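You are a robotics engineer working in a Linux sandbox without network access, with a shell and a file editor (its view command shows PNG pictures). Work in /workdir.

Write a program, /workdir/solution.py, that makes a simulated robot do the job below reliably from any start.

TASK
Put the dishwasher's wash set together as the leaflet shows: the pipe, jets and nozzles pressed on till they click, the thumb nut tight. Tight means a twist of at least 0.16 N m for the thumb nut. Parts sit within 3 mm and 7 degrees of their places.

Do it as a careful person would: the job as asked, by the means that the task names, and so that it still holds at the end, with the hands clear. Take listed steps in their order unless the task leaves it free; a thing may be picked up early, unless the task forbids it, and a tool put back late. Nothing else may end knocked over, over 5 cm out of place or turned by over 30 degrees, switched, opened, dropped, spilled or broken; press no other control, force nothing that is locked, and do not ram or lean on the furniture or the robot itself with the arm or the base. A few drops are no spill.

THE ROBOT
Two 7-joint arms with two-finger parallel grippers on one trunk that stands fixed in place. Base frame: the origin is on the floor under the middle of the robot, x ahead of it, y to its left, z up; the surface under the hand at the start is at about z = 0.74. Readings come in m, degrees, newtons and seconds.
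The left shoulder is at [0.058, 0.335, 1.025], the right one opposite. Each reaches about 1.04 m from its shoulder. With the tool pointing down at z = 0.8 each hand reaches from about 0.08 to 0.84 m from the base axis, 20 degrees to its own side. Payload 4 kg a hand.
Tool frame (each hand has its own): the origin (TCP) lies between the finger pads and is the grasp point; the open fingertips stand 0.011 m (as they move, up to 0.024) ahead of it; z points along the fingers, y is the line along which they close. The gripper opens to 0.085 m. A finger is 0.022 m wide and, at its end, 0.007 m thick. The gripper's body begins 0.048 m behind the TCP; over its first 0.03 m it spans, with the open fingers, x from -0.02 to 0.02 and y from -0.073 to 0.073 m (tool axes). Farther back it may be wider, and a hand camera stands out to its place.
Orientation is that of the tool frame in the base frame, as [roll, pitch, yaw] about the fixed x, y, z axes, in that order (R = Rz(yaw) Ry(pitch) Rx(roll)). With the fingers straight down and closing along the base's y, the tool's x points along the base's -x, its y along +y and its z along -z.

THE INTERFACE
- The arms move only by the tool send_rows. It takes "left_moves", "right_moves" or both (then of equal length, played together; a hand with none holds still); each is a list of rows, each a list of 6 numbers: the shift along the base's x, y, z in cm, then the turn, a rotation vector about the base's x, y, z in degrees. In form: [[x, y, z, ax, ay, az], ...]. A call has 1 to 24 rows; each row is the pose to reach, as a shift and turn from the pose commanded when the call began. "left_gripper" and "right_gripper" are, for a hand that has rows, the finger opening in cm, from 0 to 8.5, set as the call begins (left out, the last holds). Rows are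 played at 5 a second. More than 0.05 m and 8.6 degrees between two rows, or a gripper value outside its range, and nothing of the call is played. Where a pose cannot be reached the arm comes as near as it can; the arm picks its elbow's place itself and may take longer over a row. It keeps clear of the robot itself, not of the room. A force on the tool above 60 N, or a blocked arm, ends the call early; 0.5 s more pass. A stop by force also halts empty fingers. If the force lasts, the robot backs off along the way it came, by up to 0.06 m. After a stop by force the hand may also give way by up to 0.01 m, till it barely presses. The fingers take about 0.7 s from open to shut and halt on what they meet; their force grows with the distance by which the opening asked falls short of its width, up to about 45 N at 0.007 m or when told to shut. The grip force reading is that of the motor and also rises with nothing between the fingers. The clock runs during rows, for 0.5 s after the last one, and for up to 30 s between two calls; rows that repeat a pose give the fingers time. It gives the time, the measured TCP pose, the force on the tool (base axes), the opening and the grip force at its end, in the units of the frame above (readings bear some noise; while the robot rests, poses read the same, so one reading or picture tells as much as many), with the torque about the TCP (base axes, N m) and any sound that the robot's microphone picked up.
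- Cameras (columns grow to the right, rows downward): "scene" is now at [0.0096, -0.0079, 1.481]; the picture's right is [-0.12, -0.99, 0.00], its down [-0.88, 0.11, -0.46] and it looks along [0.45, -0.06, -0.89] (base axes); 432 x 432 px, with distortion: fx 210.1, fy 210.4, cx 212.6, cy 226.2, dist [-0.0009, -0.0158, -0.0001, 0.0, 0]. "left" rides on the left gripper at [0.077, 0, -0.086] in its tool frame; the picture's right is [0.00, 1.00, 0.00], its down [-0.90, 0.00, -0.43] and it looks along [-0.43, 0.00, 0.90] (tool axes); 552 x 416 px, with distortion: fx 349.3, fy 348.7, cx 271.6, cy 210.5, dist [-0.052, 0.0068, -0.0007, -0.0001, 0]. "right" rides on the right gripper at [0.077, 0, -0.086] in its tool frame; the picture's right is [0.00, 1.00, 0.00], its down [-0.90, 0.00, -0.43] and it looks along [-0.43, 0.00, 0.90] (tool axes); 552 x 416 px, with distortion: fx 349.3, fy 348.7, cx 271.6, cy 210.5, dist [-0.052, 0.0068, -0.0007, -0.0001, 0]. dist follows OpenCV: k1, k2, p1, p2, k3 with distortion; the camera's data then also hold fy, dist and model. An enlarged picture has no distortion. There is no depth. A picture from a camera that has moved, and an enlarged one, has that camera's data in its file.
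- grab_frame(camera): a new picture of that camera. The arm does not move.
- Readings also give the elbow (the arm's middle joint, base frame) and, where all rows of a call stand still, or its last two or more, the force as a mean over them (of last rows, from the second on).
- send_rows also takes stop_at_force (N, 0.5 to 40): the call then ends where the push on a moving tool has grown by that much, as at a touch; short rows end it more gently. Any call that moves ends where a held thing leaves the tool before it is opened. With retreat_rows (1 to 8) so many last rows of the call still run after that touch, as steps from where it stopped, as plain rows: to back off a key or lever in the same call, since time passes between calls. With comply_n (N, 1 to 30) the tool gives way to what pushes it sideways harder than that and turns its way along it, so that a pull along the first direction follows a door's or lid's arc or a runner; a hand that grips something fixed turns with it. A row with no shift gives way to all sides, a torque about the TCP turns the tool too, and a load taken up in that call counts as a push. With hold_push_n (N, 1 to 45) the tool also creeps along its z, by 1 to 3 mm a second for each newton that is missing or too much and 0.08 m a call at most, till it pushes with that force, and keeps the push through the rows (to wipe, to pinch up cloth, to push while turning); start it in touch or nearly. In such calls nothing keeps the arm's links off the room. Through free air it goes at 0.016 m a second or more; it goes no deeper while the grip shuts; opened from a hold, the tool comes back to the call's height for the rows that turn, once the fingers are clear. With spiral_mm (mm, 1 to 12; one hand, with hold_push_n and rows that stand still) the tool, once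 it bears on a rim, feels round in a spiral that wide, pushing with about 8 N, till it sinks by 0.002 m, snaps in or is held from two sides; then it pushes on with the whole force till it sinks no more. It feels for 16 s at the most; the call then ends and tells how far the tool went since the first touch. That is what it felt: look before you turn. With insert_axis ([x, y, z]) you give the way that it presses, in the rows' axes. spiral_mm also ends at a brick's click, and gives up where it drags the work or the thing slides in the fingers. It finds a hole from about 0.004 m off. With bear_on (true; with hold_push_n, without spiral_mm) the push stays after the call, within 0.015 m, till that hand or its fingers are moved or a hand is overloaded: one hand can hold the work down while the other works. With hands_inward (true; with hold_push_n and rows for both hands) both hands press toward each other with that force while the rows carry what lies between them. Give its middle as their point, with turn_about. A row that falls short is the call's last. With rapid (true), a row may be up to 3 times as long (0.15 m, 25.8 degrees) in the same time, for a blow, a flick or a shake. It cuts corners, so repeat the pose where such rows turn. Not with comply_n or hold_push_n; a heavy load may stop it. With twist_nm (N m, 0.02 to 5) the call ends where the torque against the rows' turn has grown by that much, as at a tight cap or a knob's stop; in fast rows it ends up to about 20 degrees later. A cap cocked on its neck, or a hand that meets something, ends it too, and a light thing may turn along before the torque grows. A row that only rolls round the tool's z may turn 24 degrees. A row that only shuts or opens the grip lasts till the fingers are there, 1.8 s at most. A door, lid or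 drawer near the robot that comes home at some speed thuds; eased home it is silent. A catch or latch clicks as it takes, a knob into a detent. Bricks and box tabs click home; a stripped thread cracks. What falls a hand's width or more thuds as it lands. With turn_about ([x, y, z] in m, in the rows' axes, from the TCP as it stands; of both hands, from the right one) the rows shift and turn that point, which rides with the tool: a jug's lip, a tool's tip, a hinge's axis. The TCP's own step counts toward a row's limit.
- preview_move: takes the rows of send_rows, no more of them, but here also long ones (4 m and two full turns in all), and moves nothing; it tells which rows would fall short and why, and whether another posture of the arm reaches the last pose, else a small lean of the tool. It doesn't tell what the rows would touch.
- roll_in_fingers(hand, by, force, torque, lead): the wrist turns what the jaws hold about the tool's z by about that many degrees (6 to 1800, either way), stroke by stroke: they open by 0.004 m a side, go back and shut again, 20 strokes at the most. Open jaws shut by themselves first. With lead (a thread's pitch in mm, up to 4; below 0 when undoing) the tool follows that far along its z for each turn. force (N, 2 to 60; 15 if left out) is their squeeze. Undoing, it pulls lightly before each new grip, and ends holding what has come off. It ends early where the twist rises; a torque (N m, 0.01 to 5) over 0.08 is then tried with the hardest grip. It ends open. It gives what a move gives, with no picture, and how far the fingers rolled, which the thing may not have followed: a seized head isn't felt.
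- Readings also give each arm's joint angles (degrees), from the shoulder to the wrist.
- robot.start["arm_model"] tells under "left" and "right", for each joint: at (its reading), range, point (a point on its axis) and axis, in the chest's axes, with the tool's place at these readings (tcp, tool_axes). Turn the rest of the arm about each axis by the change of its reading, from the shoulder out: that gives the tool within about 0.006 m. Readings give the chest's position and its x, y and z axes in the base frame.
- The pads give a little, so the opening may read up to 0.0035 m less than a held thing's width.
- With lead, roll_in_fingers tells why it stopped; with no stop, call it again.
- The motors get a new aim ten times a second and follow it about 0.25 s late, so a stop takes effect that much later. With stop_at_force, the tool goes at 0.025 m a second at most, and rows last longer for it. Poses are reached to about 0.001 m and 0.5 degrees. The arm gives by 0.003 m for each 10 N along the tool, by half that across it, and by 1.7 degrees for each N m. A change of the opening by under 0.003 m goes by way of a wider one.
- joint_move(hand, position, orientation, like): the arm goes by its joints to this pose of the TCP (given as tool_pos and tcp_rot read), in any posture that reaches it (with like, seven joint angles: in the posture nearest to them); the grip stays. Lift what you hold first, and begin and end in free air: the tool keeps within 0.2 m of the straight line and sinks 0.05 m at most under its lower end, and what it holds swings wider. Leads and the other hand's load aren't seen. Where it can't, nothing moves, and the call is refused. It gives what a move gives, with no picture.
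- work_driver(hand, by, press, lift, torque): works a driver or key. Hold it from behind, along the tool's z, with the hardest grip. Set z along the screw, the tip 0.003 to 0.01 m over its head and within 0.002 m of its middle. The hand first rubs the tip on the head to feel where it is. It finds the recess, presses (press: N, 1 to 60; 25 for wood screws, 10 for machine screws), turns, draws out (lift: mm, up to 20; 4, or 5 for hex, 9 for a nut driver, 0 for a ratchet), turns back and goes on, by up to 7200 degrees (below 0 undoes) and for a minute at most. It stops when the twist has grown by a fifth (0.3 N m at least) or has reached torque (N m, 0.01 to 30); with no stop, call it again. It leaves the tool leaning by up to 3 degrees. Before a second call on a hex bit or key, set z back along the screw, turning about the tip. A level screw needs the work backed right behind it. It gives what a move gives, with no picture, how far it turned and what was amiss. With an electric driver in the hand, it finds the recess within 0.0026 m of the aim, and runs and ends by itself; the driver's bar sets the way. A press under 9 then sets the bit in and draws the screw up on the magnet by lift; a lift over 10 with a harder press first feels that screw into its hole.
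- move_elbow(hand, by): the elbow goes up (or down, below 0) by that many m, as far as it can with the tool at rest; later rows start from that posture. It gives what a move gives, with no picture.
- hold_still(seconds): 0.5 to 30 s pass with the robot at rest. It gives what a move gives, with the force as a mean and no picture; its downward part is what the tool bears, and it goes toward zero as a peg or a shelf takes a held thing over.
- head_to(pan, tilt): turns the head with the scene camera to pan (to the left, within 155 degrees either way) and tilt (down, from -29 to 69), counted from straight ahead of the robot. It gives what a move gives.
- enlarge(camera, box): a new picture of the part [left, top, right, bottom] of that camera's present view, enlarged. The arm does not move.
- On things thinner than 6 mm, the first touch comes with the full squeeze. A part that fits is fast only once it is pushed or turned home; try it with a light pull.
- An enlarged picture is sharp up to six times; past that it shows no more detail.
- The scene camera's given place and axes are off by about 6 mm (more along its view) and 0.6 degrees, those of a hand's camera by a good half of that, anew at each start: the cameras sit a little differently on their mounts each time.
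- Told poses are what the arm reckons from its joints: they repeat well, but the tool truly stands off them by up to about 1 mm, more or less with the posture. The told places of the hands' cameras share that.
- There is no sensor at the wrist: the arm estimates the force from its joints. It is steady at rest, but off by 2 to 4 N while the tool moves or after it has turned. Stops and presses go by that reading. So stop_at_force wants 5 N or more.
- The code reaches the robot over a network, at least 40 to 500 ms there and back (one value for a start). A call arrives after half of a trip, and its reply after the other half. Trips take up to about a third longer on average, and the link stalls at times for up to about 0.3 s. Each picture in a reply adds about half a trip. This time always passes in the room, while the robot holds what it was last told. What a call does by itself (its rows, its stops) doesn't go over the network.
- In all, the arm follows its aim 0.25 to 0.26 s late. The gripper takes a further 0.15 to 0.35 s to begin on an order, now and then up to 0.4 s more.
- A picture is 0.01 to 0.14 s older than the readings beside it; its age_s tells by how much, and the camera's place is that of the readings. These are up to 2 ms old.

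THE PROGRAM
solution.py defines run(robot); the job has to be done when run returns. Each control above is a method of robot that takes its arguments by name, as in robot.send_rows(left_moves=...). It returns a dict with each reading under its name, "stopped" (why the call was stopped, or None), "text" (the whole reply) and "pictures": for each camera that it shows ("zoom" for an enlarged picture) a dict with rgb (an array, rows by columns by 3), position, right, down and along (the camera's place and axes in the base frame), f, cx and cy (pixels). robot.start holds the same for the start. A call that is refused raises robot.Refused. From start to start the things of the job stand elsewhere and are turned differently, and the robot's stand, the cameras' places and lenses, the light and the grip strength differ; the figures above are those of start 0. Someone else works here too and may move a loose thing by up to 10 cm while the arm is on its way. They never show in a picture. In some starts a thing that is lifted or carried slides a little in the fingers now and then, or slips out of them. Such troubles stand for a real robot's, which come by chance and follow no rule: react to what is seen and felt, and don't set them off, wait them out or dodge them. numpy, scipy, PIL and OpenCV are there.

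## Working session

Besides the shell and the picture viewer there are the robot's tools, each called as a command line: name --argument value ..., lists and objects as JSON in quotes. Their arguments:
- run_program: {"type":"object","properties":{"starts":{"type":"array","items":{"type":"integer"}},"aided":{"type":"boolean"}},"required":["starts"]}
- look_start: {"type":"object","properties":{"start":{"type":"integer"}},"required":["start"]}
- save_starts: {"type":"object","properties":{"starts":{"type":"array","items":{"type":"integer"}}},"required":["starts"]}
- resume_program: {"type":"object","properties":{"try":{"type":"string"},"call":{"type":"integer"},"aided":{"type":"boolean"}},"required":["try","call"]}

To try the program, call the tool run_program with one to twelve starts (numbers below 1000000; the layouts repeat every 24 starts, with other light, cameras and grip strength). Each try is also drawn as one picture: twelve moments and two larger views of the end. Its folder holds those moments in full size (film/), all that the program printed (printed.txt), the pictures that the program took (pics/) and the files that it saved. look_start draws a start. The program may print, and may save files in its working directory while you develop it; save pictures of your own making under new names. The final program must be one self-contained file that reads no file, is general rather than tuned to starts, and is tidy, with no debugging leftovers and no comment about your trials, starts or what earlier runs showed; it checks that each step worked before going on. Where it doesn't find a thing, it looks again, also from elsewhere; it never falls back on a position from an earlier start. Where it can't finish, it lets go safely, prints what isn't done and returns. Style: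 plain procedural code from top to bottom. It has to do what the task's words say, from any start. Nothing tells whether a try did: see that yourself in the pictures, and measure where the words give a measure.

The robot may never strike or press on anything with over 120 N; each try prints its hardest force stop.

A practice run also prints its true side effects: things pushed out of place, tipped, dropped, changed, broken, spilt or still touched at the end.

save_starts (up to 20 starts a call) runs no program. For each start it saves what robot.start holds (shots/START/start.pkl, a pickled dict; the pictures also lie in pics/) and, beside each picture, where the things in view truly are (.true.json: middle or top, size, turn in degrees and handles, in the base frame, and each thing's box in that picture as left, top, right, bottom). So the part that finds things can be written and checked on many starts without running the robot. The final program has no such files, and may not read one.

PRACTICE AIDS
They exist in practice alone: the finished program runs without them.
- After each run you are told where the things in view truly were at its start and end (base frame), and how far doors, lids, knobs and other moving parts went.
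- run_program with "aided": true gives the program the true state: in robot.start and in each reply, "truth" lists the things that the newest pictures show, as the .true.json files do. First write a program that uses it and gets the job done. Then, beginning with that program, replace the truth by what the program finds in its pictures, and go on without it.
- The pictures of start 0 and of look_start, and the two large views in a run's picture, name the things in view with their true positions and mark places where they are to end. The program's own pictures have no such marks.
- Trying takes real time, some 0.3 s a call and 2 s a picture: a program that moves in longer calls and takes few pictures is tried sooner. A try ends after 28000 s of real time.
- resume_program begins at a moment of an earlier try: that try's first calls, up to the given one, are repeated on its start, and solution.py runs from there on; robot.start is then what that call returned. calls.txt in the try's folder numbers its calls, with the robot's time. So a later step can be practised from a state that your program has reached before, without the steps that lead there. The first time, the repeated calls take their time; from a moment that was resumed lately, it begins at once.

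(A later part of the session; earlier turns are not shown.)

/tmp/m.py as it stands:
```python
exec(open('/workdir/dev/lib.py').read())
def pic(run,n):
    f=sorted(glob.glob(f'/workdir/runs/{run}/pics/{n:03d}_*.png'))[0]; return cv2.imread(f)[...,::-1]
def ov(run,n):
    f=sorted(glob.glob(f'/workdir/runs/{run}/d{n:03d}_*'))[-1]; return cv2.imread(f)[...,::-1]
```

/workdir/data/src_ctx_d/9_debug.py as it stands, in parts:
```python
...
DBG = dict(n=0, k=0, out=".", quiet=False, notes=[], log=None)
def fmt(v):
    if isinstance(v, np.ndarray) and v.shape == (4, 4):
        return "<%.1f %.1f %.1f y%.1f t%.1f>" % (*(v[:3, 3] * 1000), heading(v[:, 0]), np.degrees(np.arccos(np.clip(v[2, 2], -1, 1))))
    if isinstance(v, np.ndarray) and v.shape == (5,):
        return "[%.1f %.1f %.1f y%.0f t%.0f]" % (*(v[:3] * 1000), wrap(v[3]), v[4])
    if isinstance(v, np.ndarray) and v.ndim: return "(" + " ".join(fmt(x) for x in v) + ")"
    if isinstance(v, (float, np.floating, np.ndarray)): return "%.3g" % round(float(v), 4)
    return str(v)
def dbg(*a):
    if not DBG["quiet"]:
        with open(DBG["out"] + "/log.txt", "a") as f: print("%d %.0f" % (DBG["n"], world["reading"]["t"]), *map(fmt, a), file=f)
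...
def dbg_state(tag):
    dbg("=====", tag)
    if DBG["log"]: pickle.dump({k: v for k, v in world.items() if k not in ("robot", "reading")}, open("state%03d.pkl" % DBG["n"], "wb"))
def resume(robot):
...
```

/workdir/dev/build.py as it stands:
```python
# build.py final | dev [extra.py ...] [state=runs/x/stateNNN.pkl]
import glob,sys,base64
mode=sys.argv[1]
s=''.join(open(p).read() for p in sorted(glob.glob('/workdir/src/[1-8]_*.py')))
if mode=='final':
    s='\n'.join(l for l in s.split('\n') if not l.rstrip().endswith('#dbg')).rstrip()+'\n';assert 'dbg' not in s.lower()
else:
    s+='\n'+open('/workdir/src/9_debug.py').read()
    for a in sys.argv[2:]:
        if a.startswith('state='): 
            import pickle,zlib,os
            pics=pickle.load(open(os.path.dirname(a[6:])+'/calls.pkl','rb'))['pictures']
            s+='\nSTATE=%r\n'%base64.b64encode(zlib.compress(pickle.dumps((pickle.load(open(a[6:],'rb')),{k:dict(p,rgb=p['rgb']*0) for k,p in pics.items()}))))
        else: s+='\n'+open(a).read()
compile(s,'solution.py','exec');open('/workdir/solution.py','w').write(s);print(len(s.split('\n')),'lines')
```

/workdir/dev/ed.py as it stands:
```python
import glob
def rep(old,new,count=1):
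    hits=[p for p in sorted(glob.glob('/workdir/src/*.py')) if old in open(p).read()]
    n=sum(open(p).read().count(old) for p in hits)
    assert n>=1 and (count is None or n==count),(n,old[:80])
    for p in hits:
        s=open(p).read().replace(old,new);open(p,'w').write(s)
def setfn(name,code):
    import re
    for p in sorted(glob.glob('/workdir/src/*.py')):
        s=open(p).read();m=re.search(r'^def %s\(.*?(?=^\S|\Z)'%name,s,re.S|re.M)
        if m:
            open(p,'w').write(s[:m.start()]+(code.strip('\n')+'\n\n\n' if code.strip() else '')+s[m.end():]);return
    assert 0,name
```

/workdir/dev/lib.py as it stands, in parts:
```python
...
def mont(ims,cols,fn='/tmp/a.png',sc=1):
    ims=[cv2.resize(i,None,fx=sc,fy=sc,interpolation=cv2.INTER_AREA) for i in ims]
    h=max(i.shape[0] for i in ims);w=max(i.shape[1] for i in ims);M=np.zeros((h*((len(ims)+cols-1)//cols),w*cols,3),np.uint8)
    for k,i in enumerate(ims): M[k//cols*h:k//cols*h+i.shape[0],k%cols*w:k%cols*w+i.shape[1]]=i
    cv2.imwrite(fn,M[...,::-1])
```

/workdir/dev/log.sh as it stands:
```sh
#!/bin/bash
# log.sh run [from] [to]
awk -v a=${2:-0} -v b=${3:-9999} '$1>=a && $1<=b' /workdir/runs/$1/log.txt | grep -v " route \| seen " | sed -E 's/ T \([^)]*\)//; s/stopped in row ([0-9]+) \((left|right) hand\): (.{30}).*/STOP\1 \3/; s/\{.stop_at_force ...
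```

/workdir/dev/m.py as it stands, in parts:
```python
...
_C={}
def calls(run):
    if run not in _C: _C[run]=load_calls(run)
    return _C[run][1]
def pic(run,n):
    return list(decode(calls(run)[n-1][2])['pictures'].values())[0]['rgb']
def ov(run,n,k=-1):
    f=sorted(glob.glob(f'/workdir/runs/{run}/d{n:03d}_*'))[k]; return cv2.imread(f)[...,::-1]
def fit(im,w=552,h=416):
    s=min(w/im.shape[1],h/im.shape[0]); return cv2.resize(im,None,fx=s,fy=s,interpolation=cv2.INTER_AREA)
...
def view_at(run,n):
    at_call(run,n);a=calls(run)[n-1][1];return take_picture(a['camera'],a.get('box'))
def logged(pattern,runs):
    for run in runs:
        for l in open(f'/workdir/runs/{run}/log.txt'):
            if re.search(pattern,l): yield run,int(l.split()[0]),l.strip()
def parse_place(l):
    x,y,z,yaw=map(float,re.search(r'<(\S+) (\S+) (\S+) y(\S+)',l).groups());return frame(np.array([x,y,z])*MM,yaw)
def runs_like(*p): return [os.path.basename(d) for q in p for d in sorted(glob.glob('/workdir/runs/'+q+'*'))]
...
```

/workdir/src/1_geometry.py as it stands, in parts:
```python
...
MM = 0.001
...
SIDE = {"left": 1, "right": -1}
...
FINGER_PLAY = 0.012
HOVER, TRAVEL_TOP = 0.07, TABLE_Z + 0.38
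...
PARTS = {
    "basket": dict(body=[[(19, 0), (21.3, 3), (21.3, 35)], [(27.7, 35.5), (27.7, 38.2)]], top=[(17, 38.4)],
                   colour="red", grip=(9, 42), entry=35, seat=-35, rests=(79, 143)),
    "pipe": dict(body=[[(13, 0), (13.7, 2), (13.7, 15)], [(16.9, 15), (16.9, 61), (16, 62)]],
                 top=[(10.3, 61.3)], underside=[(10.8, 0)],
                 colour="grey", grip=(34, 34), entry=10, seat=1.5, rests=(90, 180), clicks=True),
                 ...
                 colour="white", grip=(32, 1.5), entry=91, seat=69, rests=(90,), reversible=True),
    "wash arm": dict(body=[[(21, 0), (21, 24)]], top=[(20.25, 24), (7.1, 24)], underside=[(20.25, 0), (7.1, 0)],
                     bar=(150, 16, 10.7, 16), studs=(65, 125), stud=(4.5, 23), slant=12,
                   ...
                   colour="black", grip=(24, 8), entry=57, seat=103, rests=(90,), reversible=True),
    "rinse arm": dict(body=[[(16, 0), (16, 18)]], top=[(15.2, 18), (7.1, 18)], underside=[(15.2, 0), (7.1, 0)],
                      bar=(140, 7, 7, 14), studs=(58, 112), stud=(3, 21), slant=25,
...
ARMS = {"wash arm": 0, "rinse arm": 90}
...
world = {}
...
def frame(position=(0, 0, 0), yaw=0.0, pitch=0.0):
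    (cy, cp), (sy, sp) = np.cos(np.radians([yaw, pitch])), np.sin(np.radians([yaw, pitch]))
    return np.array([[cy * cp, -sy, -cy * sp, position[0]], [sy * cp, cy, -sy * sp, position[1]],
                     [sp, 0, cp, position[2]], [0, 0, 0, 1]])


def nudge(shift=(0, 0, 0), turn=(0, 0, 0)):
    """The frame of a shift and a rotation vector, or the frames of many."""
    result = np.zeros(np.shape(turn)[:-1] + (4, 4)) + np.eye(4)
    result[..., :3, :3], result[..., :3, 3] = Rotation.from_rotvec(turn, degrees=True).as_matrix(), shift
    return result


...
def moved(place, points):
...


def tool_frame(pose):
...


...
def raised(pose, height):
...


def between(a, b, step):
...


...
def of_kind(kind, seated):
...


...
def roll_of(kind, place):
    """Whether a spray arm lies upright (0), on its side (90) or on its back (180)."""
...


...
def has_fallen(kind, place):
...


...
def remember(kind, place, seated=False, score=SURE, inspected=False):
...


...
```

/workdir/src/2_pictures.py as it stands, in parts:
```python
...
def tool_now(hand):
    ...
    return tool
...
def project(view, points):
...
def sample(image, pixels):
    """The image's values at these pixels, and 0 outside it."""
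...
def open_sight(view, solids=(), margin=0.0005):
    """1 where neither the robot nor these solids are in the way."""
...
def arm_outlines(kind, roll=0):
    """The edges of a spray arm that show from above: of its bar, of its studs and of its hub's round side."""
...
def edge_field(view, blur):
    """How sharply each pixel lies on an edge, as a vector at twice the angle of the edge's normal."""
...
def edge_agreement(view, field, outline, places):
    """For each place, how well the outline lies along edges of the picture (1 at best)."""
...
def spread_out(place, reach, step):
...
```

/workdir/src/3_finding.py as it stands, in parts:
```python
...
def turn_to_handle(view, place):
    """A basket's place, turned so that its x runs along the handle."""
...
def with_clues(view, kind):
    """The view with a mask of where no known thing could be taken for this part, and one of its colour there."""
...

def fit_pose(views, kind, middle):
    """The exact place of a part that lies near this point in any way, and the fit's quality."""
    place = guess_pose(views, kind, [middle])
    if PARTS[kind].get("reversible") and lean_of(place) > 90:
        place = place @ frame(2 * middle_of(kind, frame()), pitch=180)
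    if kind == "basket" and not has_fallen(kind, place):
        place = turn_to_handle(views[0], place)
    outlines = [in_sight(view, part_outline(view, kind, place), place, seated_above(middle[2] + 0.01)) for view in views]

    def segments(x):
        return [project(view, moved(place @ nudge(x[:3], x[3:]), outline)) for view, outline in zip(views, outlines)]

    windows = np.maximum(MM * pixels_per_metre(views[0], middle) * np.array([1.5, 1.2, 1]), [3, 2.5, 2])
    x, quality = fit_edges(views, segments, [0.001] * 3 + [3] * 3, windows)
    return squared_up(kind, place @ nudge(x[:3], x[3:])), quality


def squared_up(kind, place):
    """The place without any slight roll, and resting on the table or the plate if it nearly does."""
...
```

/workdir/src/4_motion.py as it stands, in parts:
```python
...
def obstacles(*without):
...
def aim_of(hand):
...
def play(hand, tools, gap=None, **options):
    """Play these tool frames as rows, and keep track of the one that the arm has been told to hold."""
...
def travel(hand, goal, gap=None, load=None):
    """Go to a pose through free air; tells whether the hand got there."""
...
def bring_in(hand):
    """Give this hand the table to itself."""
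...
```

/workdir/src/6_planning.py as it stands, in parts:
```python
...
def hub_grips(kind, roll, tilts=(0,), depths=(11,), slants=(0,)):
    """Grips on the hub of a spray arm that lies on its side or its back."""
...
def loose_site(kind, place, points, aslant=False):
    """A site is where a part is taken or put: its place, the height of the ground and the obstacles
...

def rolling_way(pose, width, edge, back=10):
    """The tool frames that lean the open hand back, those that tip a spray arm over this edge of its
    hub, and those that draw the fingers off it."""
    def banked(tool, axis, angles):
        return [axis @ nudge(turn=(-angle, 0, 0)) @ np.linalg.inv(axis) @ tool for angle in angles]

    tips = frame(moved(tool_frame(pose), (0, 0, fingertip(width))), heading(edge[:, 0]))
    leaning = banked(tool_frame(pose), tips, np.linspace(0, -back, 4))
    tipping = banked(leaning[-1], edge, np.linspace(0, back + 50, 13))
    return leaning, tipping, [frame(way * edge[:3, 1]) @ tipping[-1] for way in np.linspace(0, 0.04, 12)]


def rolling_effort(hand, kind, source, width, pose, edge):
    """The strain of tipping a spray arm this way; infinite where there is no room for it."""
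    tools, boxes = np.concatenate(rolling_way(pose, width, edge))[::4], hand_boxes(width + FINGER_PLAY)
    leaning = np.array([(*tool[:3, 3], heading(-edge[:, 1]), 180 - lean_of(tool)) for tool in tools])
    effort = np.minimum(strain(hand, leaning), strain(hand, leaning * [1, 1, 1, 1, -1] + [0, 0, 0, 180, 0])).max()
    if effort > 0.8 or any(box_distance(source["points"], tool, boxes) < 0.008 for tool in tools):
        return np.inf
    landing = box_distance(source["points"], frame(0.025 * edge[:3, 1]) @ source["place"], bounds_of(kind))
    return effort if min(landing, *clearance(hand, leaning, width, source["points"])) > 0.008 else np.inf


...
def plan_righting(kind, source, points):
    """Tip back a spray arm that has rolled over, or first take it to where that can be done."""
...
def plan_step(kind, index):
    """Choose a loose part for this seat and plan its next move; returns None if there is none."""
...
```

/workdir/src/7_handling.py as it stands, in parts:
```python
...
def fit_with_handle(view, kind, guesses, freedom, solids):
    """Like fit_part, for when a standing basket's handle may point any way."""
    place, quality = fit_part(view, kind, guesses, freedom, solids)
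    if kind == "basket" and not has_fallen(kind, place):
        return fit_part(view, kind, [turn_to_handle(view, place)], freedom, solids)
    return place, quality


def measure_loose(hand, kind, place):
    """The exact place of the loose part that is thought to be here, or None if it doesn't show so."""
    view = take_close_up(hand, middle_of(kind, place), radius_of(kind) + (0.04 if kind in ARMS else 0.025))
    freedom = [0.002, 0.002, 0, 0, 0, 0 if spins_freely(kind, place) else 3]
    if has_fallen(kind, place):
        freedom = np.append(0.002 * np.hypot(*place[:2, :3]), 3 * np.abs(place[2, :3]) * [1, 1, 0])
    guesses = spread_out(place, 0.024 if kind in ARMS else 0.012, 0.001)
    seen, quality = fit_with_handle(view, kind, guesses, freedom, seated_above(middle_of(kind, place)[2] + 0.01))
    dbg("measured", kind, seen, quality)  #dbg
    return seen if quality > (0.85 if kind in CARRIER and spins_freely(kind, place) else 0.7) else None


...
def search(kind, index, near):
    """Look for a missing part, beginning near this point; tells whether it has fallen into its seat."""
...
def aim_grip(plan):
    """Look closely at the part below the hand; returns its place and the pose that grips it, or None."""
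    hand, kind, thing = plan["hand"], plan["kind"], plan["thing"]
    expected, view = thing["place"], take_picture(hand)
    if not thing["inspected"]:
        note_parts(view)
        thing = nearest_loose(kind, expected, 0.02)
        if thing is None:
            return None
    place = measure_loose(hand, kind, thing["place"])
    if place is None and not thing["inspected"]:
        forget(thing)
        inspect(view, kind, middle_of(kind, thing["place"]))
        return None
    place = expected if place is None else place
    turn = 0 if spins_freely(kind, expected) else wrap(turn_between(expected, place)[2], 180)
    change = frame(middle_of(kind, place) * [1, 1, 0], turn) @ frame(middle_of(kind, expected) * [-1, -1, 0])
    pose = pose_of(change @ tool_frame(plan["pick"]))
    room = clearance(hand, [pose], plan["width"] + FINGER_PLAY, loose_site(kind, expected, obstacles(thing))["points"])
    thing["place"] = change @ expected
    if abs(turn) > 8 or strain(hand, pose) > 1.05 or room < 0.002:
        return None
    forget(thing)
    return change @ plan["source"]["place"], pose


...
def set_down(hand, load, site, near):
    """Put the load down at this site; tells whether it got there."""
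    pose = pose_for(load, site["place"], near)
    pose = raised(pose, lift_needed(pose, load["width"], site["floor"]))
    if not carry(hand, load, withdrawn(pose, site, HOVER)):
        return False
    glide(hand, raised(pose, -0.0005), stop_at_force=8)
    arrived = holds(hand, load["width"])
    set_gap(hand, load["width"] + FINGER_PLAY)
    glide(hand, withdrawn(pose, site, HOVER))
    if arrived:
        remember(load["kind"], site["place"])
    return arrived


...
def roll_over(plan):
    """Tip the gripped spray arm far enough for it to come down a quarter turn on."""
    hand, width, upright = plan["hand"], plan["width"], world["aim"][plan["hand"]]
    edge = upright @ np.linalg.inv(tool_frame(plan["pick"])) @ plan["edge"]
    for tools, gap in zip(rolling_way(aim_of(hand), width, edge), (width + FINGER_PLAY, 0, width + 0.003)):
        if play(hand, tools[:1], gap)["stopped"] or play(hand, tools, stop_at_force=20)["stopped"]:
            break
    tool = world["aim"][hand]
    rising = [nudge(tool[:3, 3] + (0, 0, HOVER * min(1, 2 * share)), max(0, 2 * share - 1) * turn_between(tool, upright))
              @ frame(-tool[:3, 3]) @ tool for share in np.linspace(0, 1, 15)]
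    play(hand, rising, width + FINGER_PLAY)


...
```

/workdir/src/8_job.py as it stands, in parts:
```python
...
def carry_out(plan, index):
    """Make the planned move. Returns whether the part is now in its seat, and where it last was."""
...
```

```bash
cd /workdir; dev/log.sh 042_start100 | head -130
```

```text
0 68 TIP relay 180
4 83    >  f12 [517.6 305.8 775.4 y84 t0] F (-0.6 -1.2 2.4) gap 54.3
5 85 gripped (0.278 -0.238 0.217) 42 (-1.5 -1.7 1.7)
8 93    >  f8 [556.1 463.4 775.6 y30 t-0] F (2.3 0.8 -1.3) gap 42
10 96 TIP roll 180
13 102    >  f12 [556.9 463.4 775.4 y30 t0] F (0.5 -0.5 0.7) gap 54.3
14 104 gripped (-0.145 -0.313 0.456) 42 (0.3 -2.3 1.4)
16 107    >  f20 [557.0 463.2 775.9 y30 t-0] F (0.4 0.1 -0.6) gap 54.3
18 112    >  f20 [574.6 433.2 779.0 y30 t-0] F (-0.9 1 -2.6) gap 42
20 117    >  f20 [594.7 398.7 779.2 y30 t-0] F (-2.3 0.1 -0.8) gap 45.6
21 121 ===== rolled
21 121 SEARCH wash arm (0.595 0.398 0.838)
23 126 stray left 0.764 (0.579 0.437 0.752)
31 146 INSPECTED wash arm <569.5 441.1 761.1 y31.4 t90.0> 0.827
34 157 measured wash arm <574.2 438.7 740.2 y30.7 t0.0> 0.319
34 157 TIP relay 90
37 164    >  f12 [577.8 431.8 794.7 y31 t-4] F (2 0.3 -1.9) gap 36.4
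38 165 gripped (0.363 -0.212 0.296) 24.1 (0.4 -0.1 -0.4)
41 172    >  f8 [557.6 463.8 795.3 y30 t-1] F (-1 -0.4 -1.4) gap 24.1
43 175 TIP roll 90
46 181    >  f12 [557.2 463.9 795.2 y30 t-0] F (-0.1 0.2 0.5) gap 35.6
47 182 gripped (-0.0451 0.287 0.0825) 24.1 (-0.6 0.6 0.2)
49 185    >  f20 [557.1 463.8 795.4 y30 t-0] F (0 0.5 -0.4) gap 35.6
51 190    >  f20 [580.5 423.3 783.9 y30 t0] F (-0.2 -0.3 1.2) gap 24.1
53 195    >  f20 [600.7 388.5 784.8 y30 t0] F (-0.9 -2.9 0.7) gap 26.8
54 199 ===== rolled
54 199 SEARCH wash arm (0.607 0.378 0.821)
59 210 measured wash arm <571.6 435.4 740.2 y25.9 t0.0> 0.75
66 229 INSPECTED wash arm <572.1 434.7 764.2 y26.6 t180.0> 0.589
66 229 TIP relay 180
70 255    >  f12 [767.9 -277.4 772.1 y-22 t10] F (0.6 -0.2 -0.3) gap 44.5
71 256 gripped (0.22 -0.124 0.536) 32 (1.1 0.2 -0.6)
74 264    >  f8 [584.0 -456.7 775.4 y-30 t10] F (-0.4 1.2 1.1) gap 32
76 267 TIP roll 180
79 274    >  f12 [584.6 -456.8 773.6 y-30 t-0] F (0.5 0.7 0.1) gap 44.5
80 276 gripped (-0.262 0.142 0.329) 32 (-0.6 -1.1 -0.2)
82 279    >  f20 [584.5 -456.8 774.0 y-30 t-0] F (-0.2 -0.1 -0.1) gap 44.5
84 285    >  f20 [569.5 -484.6 774.1 y-30 t0] F (-1.1 -0.9 0.6) gap 32
86 290    >  f20 [549.5 -518.9 774.0 y-30 t0] F (1.4 1.7 0.8) gap 35.2
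87 294 ===== rolled
87 294 SEARCH rinse arm (0.55 -0.519 0.832)
92 301 measured rinse arm <589.6 -459.2 740.2 y148.8 t0.0> 0.878
98 314 INSPECTED rinse arm <589.5 -458.9 740.2 y149.0 t0.0> 0.712
98 314 TIP roll 180
101 331    >  f12 [589.7 -458.7 770.2 y-31 t0] F (-1.8 1.2 -0.9) gap 44.5
102 333 gripped (0.207 0.159 -0.271) 32 (-1.9 -1.5 -0.1)
104 336    >  f20 [592.5 -454.5 770.9 y-31 t0] F (-0.5 1.3 -1.1) gap 44.5
106 341    >  f20 [571.3 -488.8 772.5 y-31 t0] F (-1.1 0 8.3) gap 32.8
108 346    >  f20 [550.4 -523.4 771.5 y-31 t-0] F (0.8 1.2 3.3) gap 34.8
109 350 ===== rolled
109 350 SEARCH rinse arm (0.55 -0.524 0.829)
114 357 measured rinse arm <592.0 -455.1 740.2 y147.7 t0.0> 0.878
120 369 INSPECTED rinse arm <591.9 -454.8 740.2 y148.0 t0.0> 0.697
120 369 ===== end
```

```bash
cd /workdir; python - <<'E'
exec(open('/workdir/dev/m.py').read())
run='042_start100'
mont([fit(i) for i in (pic(run,58),ov(run,59),ov(run,66,-1),ov(run,66,-2),ov(run,98,-1),ov(run,98,-2),ov(run,31,-1),ov(run,31,-2),ov(run,92))],3)
E
```

```text
(no output)
```

View /tmp/a.png

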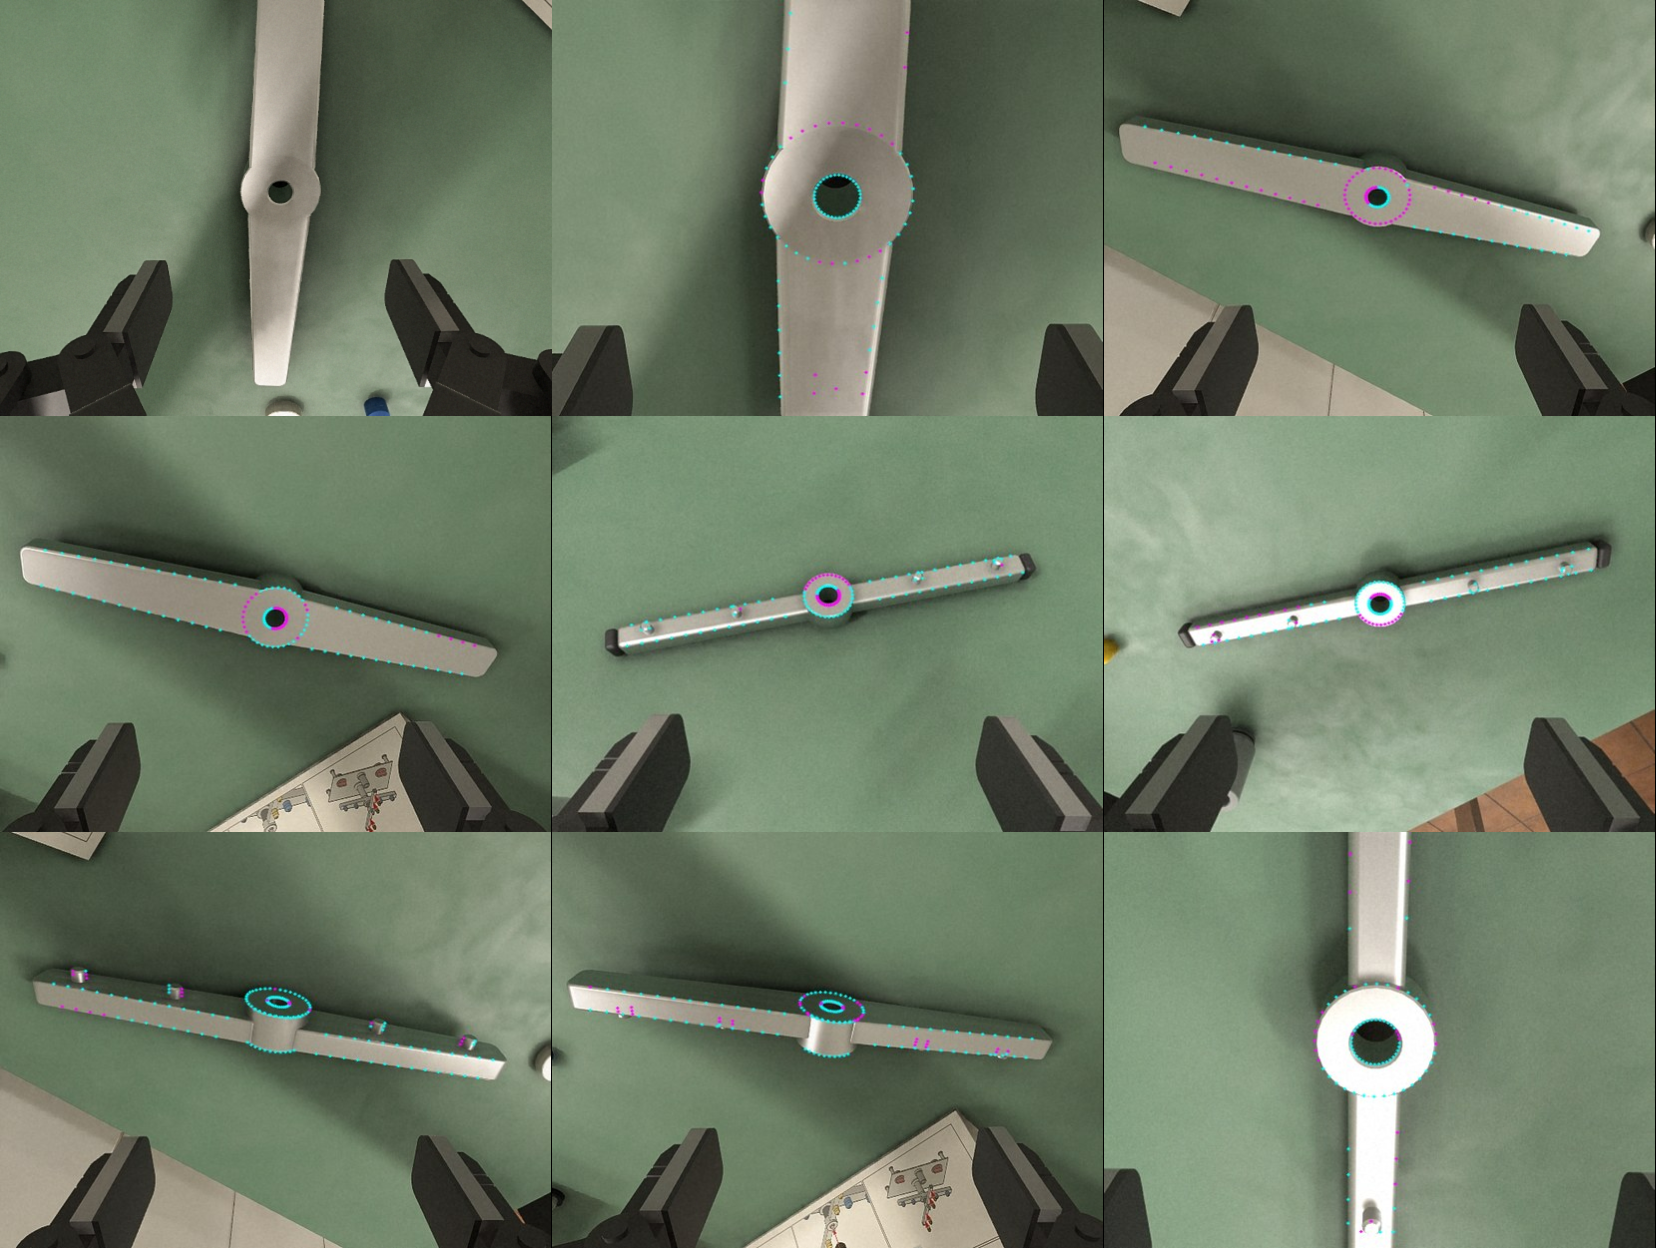

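```bash
cd /workdir; python - <<'E'
exec(open('dev/ed.py').read())
setfn('rolling_way','''
def rolling_way(pose, edge):
    """The tool frames that tip a spray arm over this edge of its hub, and those that then drag it on
    as the fingers leave it."""
    tipping = [edge @ nudge(turn=(-bank, 0, 0)) @ np.linalg.inv(edge) @ tool_frame(pose) for bank in range(0, 51, 5)]
    return tipping, [frame(way * edge[:3, 1]) @ tipping[-1] for way in np.linspace(0, 0.04, 11)]
''')
rep("np.concatenate(rolling_way(pose, width, edge))[::4]","np.concatenate(rolling_way(pose, edge))[::3]")
rep('''    for tools, gap in zip(rolling_way(aim_of(hand), width, edge), (width + FINGER_PLAY, 0, width + 0.003)):
        if play(hand, tools[:1], gap)["stopped"] or play(hand, tools, stop_at_force=20)["stopped"]:
            break
''','''    tipping, leaving = rolling_way(aim_of(hand), edge)
    if not play(hand, tipping, stop_at_force=20)["stopped"]:
        play(hand, leaving[:1], width + 0.003)
        play(hand, leaving, stop_at_force=20)
''')
rep('''        return [project(view, moved(place @ nudge(x[:3], x[3:]), outline)) for view, outline in zip(views, outlines)]

    windows''','''        return [project(view, moved(place @ nudge(x[:3], x[3:6]), outline) + side * x[6:])
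                for view, outline, side in zip(views, outlines, (1, -1))]

    windows''')
rep('''[0.001] * 3 + [3] * 3, windows)
    return squared_up(kind, place @ nudge(x[:3], x[3:])), quality''','''[0.001] * 3 + [3] * 3 + [0.0002] * 3, windows)
    return squared_up(kind, place @ nudge(x[:3], x[3:6])), quality''')
rep('''lies near this point in any way, and the fit's quality."""''','''lies near this point in any way, and the fit's quality.
    The two views may disagree a little."""''')
rep('''def measure_loose(''','''def stud_contrast(view, kind, place):
    """How well the clearest stud shows on a spray arm that seems to lie upright."""
    field, guesses = edge_field(view, 1.0), spread_out(place, 0.001, 0.0005)
    return max(edge_agreement(view, field, stud, guesses).max() for stud in np.split(arm_outlines(kind)[1], 4))


def measure_loose(''')
E
cat > /tmp/t5.py <<'E'
exec(open('/workdir/dev/m.py').read())
DBG['quiet']=True
out=[]
for run,n,l in logged(r'measured (wash|rinse) arm',runs_like('025','028','037','042')):
    kind=re.search(r'(wash|rinse) arm',l).group(0);q=float(l.split()[-1])
    if q<.7 or calls(run)[n-2][0]!='grab_frame': continue
    if run not in _C or len(_C)>1: _C.clear()
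    v=view_at(run,n-1);p=parse_place(l)
    # a stretch of the bar without studs stands in for an arm on its back
    out.append((round(stud_contrast(v,kind,p),2),round(stud_contrast(v,kind,p@frame((.016,0,0))),2),kind[0],run[-3:],n))
print(sorted(out)[:8]);print(sorted(o[1] for o in out)[::-1][:12],len(out))
E
python /tmp/t5.py | sed 's/np.float[0-9]*//g'
```

```text
[((0.03), (0.06), 'w', '100', 59), ((0.18), (0.24), 'r', 't78', 199), ((0.21), (0.1), 'r', '100', 173), ((0.23), (0.13), 'r', '104', 182), ((0.26), (0.11), 'r', '106', 197), ((0.26), (0.22), 'r', '100', 114), ((0.28), (0.12), 'r', 't76', 194), ((0.28), (0.14), 'r', 't76', 189)]
[(0.36), (0.36), (0.36), (0.33), (0.29), (0.25), (0.24), (0.22), (0.19), (0.18), (0.16), (0.15)] 64
```

```bash
cd /workdir; python - <<'E'
exec(open('dev/ed.py').read())
setfn('stud_contrast','''
def stud_contrast(view, kind, place):
    """How sharply the brightness changes along a spray arm at the clearer of its inner studs."""
    x, top = PARTS[kind]["studs"][0], PARTS[kind]["bar"][3]
    lines = [between((end * x - 8, y, top + 3), (end * x + 8, y, top + 3), 1) for end in (-1, 1) for y in (-1.5, 0, 1.5)]
    light = sample(view["rgb"], project(view, moved(place, np.array(lines) * MM))).mean(-1)
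    return np.ptp(np.diff(np.log(light + 10)), axis=1).max()
''')
E
sed -i 's/frame((.016,0,0))/frame((.024,0,0))/' /tmp/t5.py; python /tmp/t5.py | sed 's/np.float[0-9]*//g'
```

```text
[((0.04), (2.77), 'w', '100', 59), ((0.51), (2.57), 'r', '104', 182), ((0.52), (0.09), 'w', '104', 99), ((0.53), (0.07), 'w', 't96', 103), ((0.58), (0.03), 'w', 't76', 89), ((0.58), (0.08), 'r', '106', 197), ((0.61), (0.05), 'r', 't96', 199), ((0.62), (0.02), 'w', 't76', 100)]
[(3.28), (2.84), (2.77), (2.65), (2.61), (2.6), (2.6), (2.58), (2.57), (2.57), (2.57), (2.55)] 64
```

```bash
cd /workdir; python - <<'E'
exec(open('dev/ed.py').read())
setfn('stud_contrast','''
def lacks_studs(view, kind, place):
    """Whether a spray arm that seems to lie upright is smooth where its studs should be."""
    height = PARTS[kind]["bar"][3] + 3
    lines = [between((end * x - 8, y, height), (end * x + 8, y, height), 1)
             for x, end, y in product(PARTS[kind]["studs"], (-1, 1), (-1.5, 0, 1.5))]
    pixels = project(view, moved(place, np.array(lines) * MM))
    contrast = np.ptp(np.diff(np.log(sample(view["rgb"], pixels).mean(-1) + 10)), axis=1)
    contrast = contrast[sample(open_sight(view), pixels).min(1) > 0.99]
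    DBG["c"] = contrast.max(initial=-1)  #dbg
    return len(contrast) > 0 and contrast.max() < 0.22
''')
rep('''    if place is None and not thing["inspected"]:
''','''    if not thing["inspected"] and (place is None or kind in ARMS and lacks_studs(view, kind, place)):
''')
rep('''        remember(load["kind"], site["place"])
''','''        remember(load["kind"], site["place"], inspected=roll_of(load["kind"], site["place"]) == 180)
''')
E
sed -i "s/^out=\[\]/out=[]\ndef stud_contrast(*a): lacks_studs(*a); return DBG['c']/" /tmp/t5.py; sed -i 's/frame((.024,0,0))/frame((0,0,0))/' /tmp/t5.py;  python /tmp/t5.py | sed 's/np.float[0-9]*//g'; sed -i '/DBG\["c"\]/d' src/7_handling.py
cat > /tmp/t6.py <<'E'
exec(open('/workdir/dev/m.py').read())
for run,n,l in logged(r'INSPECTED',runs_like('042')):
    kind=re.search(r'(wash|rinse) arm',l).group(0)
    ns=[k for k in range(n-6,n+1) if calls(run)[k-1][0]=='enlarge'][-2:];vs=[]
    for k in ns:
        v=view_at(run,k);world["things"]=[t for t in world["things"] if t["kind"]!=kind];vs.append(with_clues(v,kind))
    m=parse_place(l)[:3,3];m[2]=.752
    p,q=fit_pose(vs,kind,m);print(l,fmt(p),round(q,2))
E
python /tmp/t6.py
```

```text
[((0.04), (0.04), 'w', '100', 59), ((0.51), (0.51), 'r', '104', 182), ((0.52), (0.52), 'w', '104', 99), ((0.53), (0.53), 'w', 't96', 103), ((0.58), (0.58), 'r', '106', 197), ((0.58), (0.58), 'w', 't76', 89), ((0.61), (0.61), 'r', 't96', 199), ((0.61), (0.61), 'w', 't81', 93)]
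[(1.7), (1.45), (1.38), (1.34), (1.29), (1.29), (1.27), (1.24), (1.24), (1.19), (1.17), (1.16)] 64
31 146 INSPECTED wash arm <569.5 441.1 761.1 y31.4 t90.0> 0.827 <567.9 447.1 752.3 y29.1 t90.0> 0.51
66 229 INSPECTED wash arm <572.1 434.7 764.2 y26.6 t180.0> 0.589 <571.6 435.4 764.2 y27.2 t180.0> 0.58
98 314 INSPECTED rinse arm <589.5 -458.9 740.2 y149.0 t0.0> 0.712 <589.5 -458.8 740.2 y149.0 t0.0> 0.71
120 369 INSPECTED rinse arm <591.9 -454.8 740.2 y148.0 t0.0> 0.697 <591.9 -454.7 740.2 y148.0 t0.0> 0.71
```

```bash
cd /workdir; python - <<'E'
exec(open('dev/ed.py').read())
rep('''        return [project(view, moved(place @ nudge(x[:3], x[3:6]), outline) + side * x[6:])
                for view, outline, side in zip(views, outlines, (1, -1))]
''','''        return [project(view, moved(place @ nudge(x[:3], x[3:]), outline)) for view, outline in zip(views, outlines)]
''')
rep('''[0.001] * 3 + [3] * 3 + [0.0002] * 3, windows)
    return squared_up(kind, place @ nudge(x[:3], x[3:6])), quality''','''[0.001] * 3 + [3] * 3, windows)
    return squared_up(kind, place @ nudge(x[:3], x[3:])), quality''')
rep('''lies near this point in any way, and the fit's quality.
    The two views may disagree a little."""''','''lies near this point in any way, and the fit's quality."""''')
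rep("underside=[(20.25, 0), (7.1, 0)]","underside=[(6.8, 0)]")
rep("underside=[(15.2, 0), (7.1, 0)]","underside=[(6.8, 0)]")
E
cat > /tmp/t6.py <<'E'
exec(open('/workdir/dev/m.py').read())
_ao=arm_outlines
def arm_outlines(kind,roll=0):
    r,s,m=_ao(kind,roll);return [r+D*MM*np.array({0:(0,0,-1),90:(0,-1,0),180:(0,0,1)}[roll]),s,m]
for run,n,l in list(logged(r'INSPECTED',runs_like('042')))+list(logged(r'INSPECTED .* arm',runs_like('037_start103')))[:3]:
    kind=re.search(r'(wash|rinse) arm',l).group(0)
    ns=[k for k in range(n-6,n+1) if calls(run)[k-1][0]=='enlarge'][-2:];vs=[]
    for k in ns:
        v=view_at(run,k);world["things"]=[t for t in world["things"] if t["kind"]!=kind];vs.append(with_clues(v,kind))
    m=parse_place(l)[:3,3];m[2]=.752
    if n==31: m=np.array([.576,.431,.761])
    print(l)
    for D in (0,1,2):
        p,q=fit_pose(vs,kind,m);print('  ',D,fmt(p),round(q,2))
E
python /tmp/t6.py
```

```text
31 146 INSPECTED wash arm <569.5 441.1 761.1 y31.4 t90.0> 0.827
   0 <569.6 441.2 761.1 y31.4 t90.0> 0.84
   1 <569.9 441.5 761.1 y31.4 t90.0> 0.77
   2 <569.8 442.2 761.1 y31.4 t90.0> 0.65
66 229 INSPECTED wash arm <572.1 434.7 764.2 y26.6 t180.0> 0.589
   0 <571.4 434.6 764.2 y26.7 t180.0> 0.87
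   1 <570.8 435.9 764.2 y27.3 t180.0> 0.79
   2 <572.0 433.8 764.2 y-153.1 t180.0> 0.75
98 314 INSPECTED rinse arm <589.5 -458.9 740.2 y149.0 t0.0> 0.712
   0 <589.7 -458.5 740.2 y148.7 t0.0> 0.77
   1 <589.4 -458.8 740.2 y149.0 t0.0> 0.79
   2 <589.0 -459.5 761.2 y148.5 t180.0> 0.75
120 369 INSPECTED rinse arm <591.9 -454.8 740.2 y148.0 t0.0> 0.697
   0 <592.0 -454.8 740.2 y148.0 t0.0> 0.7
   1 <591.5 -455.5 761.2 y147.4 t180.0> 0.75
   2 <591.8 -454.7 740.2 y148.0 t0.0> 0.79
105 227 INSPECTED wash arm <608.4 228.7 739.6 y14.0 t0.0> 0.449
   0 <621.7 231.8 739.6 y-166.2 t0.0> 0.78
   1 <621.7 231.8 739.6 y13.8 t0.0> 0.76
   2 <621.6 231.8 739.6 y-166.1 t0.0> 0.73
210 439 INSPECTED rinse arm <675.8 -325.9 746.8 y-69.0 t2.9> 0.58
   0 <683.4 -325.1 755.6 y-68.8 t90.0> 0.89
   1 <683.4 -325.1 755.6 y-68.7 t90.0> 0.89
   2 <683.7 -324.9 755.6 y-68.7 t90.0> 0.84
222 469 INSPECTED rinse arm <675.2 -323.8 747.4 y111.1 t3.2> 0.575
   0 <683.2 -325.2 755.6 y-68.8 t90.0> 0.89
   1 <683.3 -325.1 755.6 y-68.8 t90.0> 0.88
   2 <683.6 -325.0 755.6 y-68.7 t90.0> 0.86
```

```bash
cd /workdir; python - <<'E'
exec(open('dev/ed.py').read())
import re
s=open('src/7_handling.py').read();code=re.search(r'^def lacks_studs\(.*?(?=^\S)',s,re.S|re.M).group(0)
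setfn('lacks_studs','')
rep('def fit_pose(',code+'def fit_pose(')
rep('''    if kind == "basket" and not has_fallen(kind, place):
        place = turn_to_handle(views[0], place)
''','''    if kind == "basket" and not has_fallen(kind, place):
        place = turn_to_handle(views[0], place)
    if kind in ARMS and roll_of(kind, place) != 90:
        upright, on_back = sorted([place, place @ frame((0, 0, PARTS[kind]["bar"][3] * MM), pitch=180)], key=lean_of)
        place = on_back if any(lacks_studs(view, kind, upright) for view in views) else upright
''')
E
cat > dev/x_roll.py <<'E'
_measure_loose = measure_loose
def tip(kind, depth):
    global measure_loose
    old = hub_grips.__defaults__
    hub_grips.__defaults__ = ((0,), (depth,), (0,)); measure_loose = lambda *a: None
    thing = of_kind(kind, False)[0]
    thing["place"] = thing["place"] @ frame((0, 0, PARTS[kind]["top"][0][1] * MM), pitch=180)
    for _ in range(3):
        thing = of_kind(kind, False)[0]; thing["inspected"] = True
        plan = plan_righting(kind, loose_site(kind, thing["place"], obstacles(thing)), obstacles(thing))
        dbg("TIP", plan and plan["purpose"], roll_of(kind, thing["place"]))
        _, last = carry_out(dict(plan, thing=thing), 0)
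        if plan["purpose"] == "roll": break
    measure_loose = _measure_loose; hub_grips.__defaults__ = old
    dbg_state("tipped")
    return last
def recover(kind, last, stop_at_side=False):
    for _ in range(12):
        if not of_kind(kind, False): search(kind, 0, last)
        if stop_at_side and roll_of(kind, of_kind(kind, False)[0]["place"]) == 90: return True
        plan = plan_step(kind, 0)
        dbg("plan", plan["hand"], plan["purpose"], plan["pick"])
        if plan["purpose"] == "seat":
            bring_in(plan["hand"]); travel(plan["hand"], raised(plan["pick"], HOVER), 0.08)
            found = aim_grip(plan)
            if found: remember(kind, found[0]); print(kind, "upright"); return False
        else: _, last = carry_out(plan, 0)
def run(robot):
    resume(robot)
    world["aim"] = {hand: tool_now(hand) for hand in SIDE}
    recover("wash arm", tool_now("left")[:3, 3])
    if recover("rinse arm", tip("rinse arm", 14), True): recover("rinse arm", tip("rinse arm", 11))
    dbg_state("end")
E
python dev/build.py dev dev/x_roll.py state=runs/042_start100/state054.pkl
```

```text
2342 lines
```

resume_program --try "042_start100" --call 85

```text
start 100: the program ran to its end; ended at 434 s after 95 calls; force stops 0; side effects: none; picture: runs/043_start100/film.png
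truly, at the start (base frame, m): sump plate middle [0.42, -0.054, 0.844], turned -90.0 degrees; filter basket middle [0.618, 0.087, 0.768], turned 39.0 degrees; filter basket middle [0.608, -0.159, 0.768], turned -106.0 degrees; bearing ring middle [0.388, 0.327, 0.745], turned -59.0 degrees; wash arm middle [0.517, 0.305, 0.752], turned -96.0 degrees; spacer middle [0.299, 0.209, 0.752], turned -80.0 degrees; rinse arm middle [0.774, -0.276, 0.75], turned 158.0 degrees; overflow pipe middle [0.406, -0.476, 0.771], turned 27.0 degrees; wash jet middle [0.313, 0.155, 0.748], turned 8.0 degrees; wash jet middle [0.296, 0.322, 0.748], turned -15.0 degrees; wash jet middle [0.435, 0.265, 0.748], turned -55.0 degrees; wash jet middle [0.422, 0.172, 0.748], turned 117.0 degrees; rinse nozzle middle [0.415, -0.354, 0.748], turned 84.0 degrees; rinse nozzle middle [0.291, -0.501, 0.748], turned 54.0 degrees; rinse nozzle middle [0.335, -0.248, 0.748], turned -31.0 degrees; rinse nozzle middle [0.3, -0.3, 0.748], turned 39.0 degrees
truly, at the end (base frame, m): sump plate middle [0.42, -0.054, 0.844], turned -90.0 degrees; filter basket middle [0.618, 0.087, 0.768], turned 39.0 degrees; filter basket middle [0.608, -0.159, 0.768], turned -106.0 degrees; bearing ring middle [0.388, 0.327, 0.745], turned -59.0 degrees; wash arm middle [0.571, 0.442, 0.752], turned 27.0 degrees; spacer middle [0.299, 0.209, 0.752], turned -80.0 degrees; rinse arm middle [0.594, -0.374, 0.75], turned 149.0 degrees; overflow pipe middle [0.406, -0.476, 0.771], turned 27.0 degrees; wash jet middle [0.313, 0.155, 0.748], turned 8.0 degrees; wash jet middle [0.296, 0.322, 0.748], turned -15.0 degrees; wash jet middle [0.435, 0.265, 0.748], turned -55.0 degrees; wash jet middle [0.422, 0.172, 0.748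], turned 117.0 degrees; rinse nozzle middle [0.415, -0.354, 0.748], turned 84.0 degrees; rinse nozzle middle [0.291, -0.501, 0.748], turned 54.0 degrees; rinse nozzle middle [0.3, -0.3, 0.748], turned 39.0 degrees; thumb nut middle [0.393, -0.275, 0.748], turned -162.0 degrees
wash arm upright
rinse arm upright
```

```bash
cd /workdir; sed -n '83,87p' runs/042_start100/calls.txt; dev/log.sh 043_start100 | head -130
```

```text
83 191.9 s send_rows
84 195.1 s send_rows
85 199.4 s send_rows
86 204.7 s send_rows
87 205.1 s grab_frame
0 200 SEARCH wash arm (0.601 0.388 0.855)
2 205 plan left seat [562.7 433.4 771.3 y26 t0]
5 210 measured wash arm <569.0 433.8 740.0 y25.4 t0.0> 0.774
12 226 INSPECTED wash arm <568.7 433.1 764.2 y-153.9 t180.0> 0.828
12 226 plan left roll [568.7 433.1 775.4 y26 t0]
15 236 measured wash arm <568.9 433.8 764.2 y-153.9 t180.0> 0.75
16 240    >  f12 [569.1 433.6 775.4 y26 t0] F (-0.7 0.4 0.3) gap 54.3
17 242 gripped (-0.0059 0.0012 -0.0438) 42 (-1 -1 -0.4)
18 245    >  f20 [553.8 465.6 778.7 y26 t0] F (2.7 1.7 -1.2) gap 42
20 251    >  f20 [536.2 500.6 778.8 y26 t0] F (0.3 -2 0.9) gap 45.6
21 256 SEARCH wash arm (0.536 0.501 0.838)
23 260 stray left 0.234 (0.39 0.455 0.752)
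26 269 stray left 0.204 (0.871 0.39 0.752)
29 278 stray left 0.263 (0.413 0.404 0.752)
31 282 table <611.1 -43.0 740.0 y-0.3 t0.0> 0.694
39 282 stray scene 0.876 (0.562 0.473 0.752)
46 306 INSPECTED wash arm <550.4 474.1 761.1 y25.8 t90.0> 0.844
46 306 plan left relay [557.6 464.3 795.2 y26 t-4]
49 316 measured wash arm <552.0 475.0 761.1 y25.3 t90.0> 0.878
50 320    >  f12 [558.9 465.4 794.9 y25 t-4] F (-0.7 0.7 1.3) gap 36.4
51 322 gripped (-0.0041 0.128 0.198) 24.1 (-0.4 1.3 0.8)
55 334    >  f8 [556.4 467.1 795.5 y-150 t0] F (-1.3 -2.1 2) gap 24.1
57 336 plan left roll [555.9 467.3 795.3 y30 t0]
61 345 measured wash arm <564.2 458.0 761.2 y-150.6 t90.0> 0.837
62 350    >  f12 [558.4 468.0 795.9 y29 t-0] F (2.9 0.7 1.2) gap 35.6
63 352 gripped (0.229 -0.989 0.983) 24.1 (0.3 1.1 1.1)
64 356    >  f20 [581.2 427.0 785.4 y29 t-0] F (0 -1.1 -1.5) gap 24.1
66 361    >  f20 [600.6 391.9 785.9 y29 t-0] F (0.9 2.6 2.3) gap 26.8
67 365 SEARCH wash arm (0.607 0.382 0.82)
69 370 plan left seat [565.8 437.2 771.3 y26 t0]
72 376 measured wash arm <571.4 440.6 740.0 y26.8 t0.0> 0.891
72 376 TIP relay 180
76 390    >  f12 [768.8 -275.8 772.1 y-22 t10] F (1.1 0.8 2.9) gap 44.5
77 392 gripped (-0.0471 -0.317 0.236) 32 (1.8 0.7 1.1)
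80 400    >  f8 [589.7 -372.7 774.8 y-30 t10] F (-2.9 -0.8 -0.4) gap 32
82 403 TIP roll 180
85 410    >  f12 [591.3 -372.8 770.2 y-30 t-0] F (-0.9 -0.8 0.6) gap 44.5
86 411 gripped (-0.216 0.115 -0.0713) 32 (0.2 0.2 -0.8)
87 415    >  f20 [576.5 -398.4 771.9 y-30 t0] F (-0.2 0.7 0.8) gap 32
89 420    >  f20 [555.9 -432.3 772.5 y-30 t0] F (1.8 0.7 1.7) gap 35.2
90 425 ===== tipped
90 425 SEARCH rinse arm (0.557 -0.433 0.832)
92 428 plan right seat [593.2 -374.9 766.5 y-32 t0]
95 432 measured rinse arm <594.2 -373.9 740.0 y148.6 t0.0> 0.889
95 432 ===== end
```

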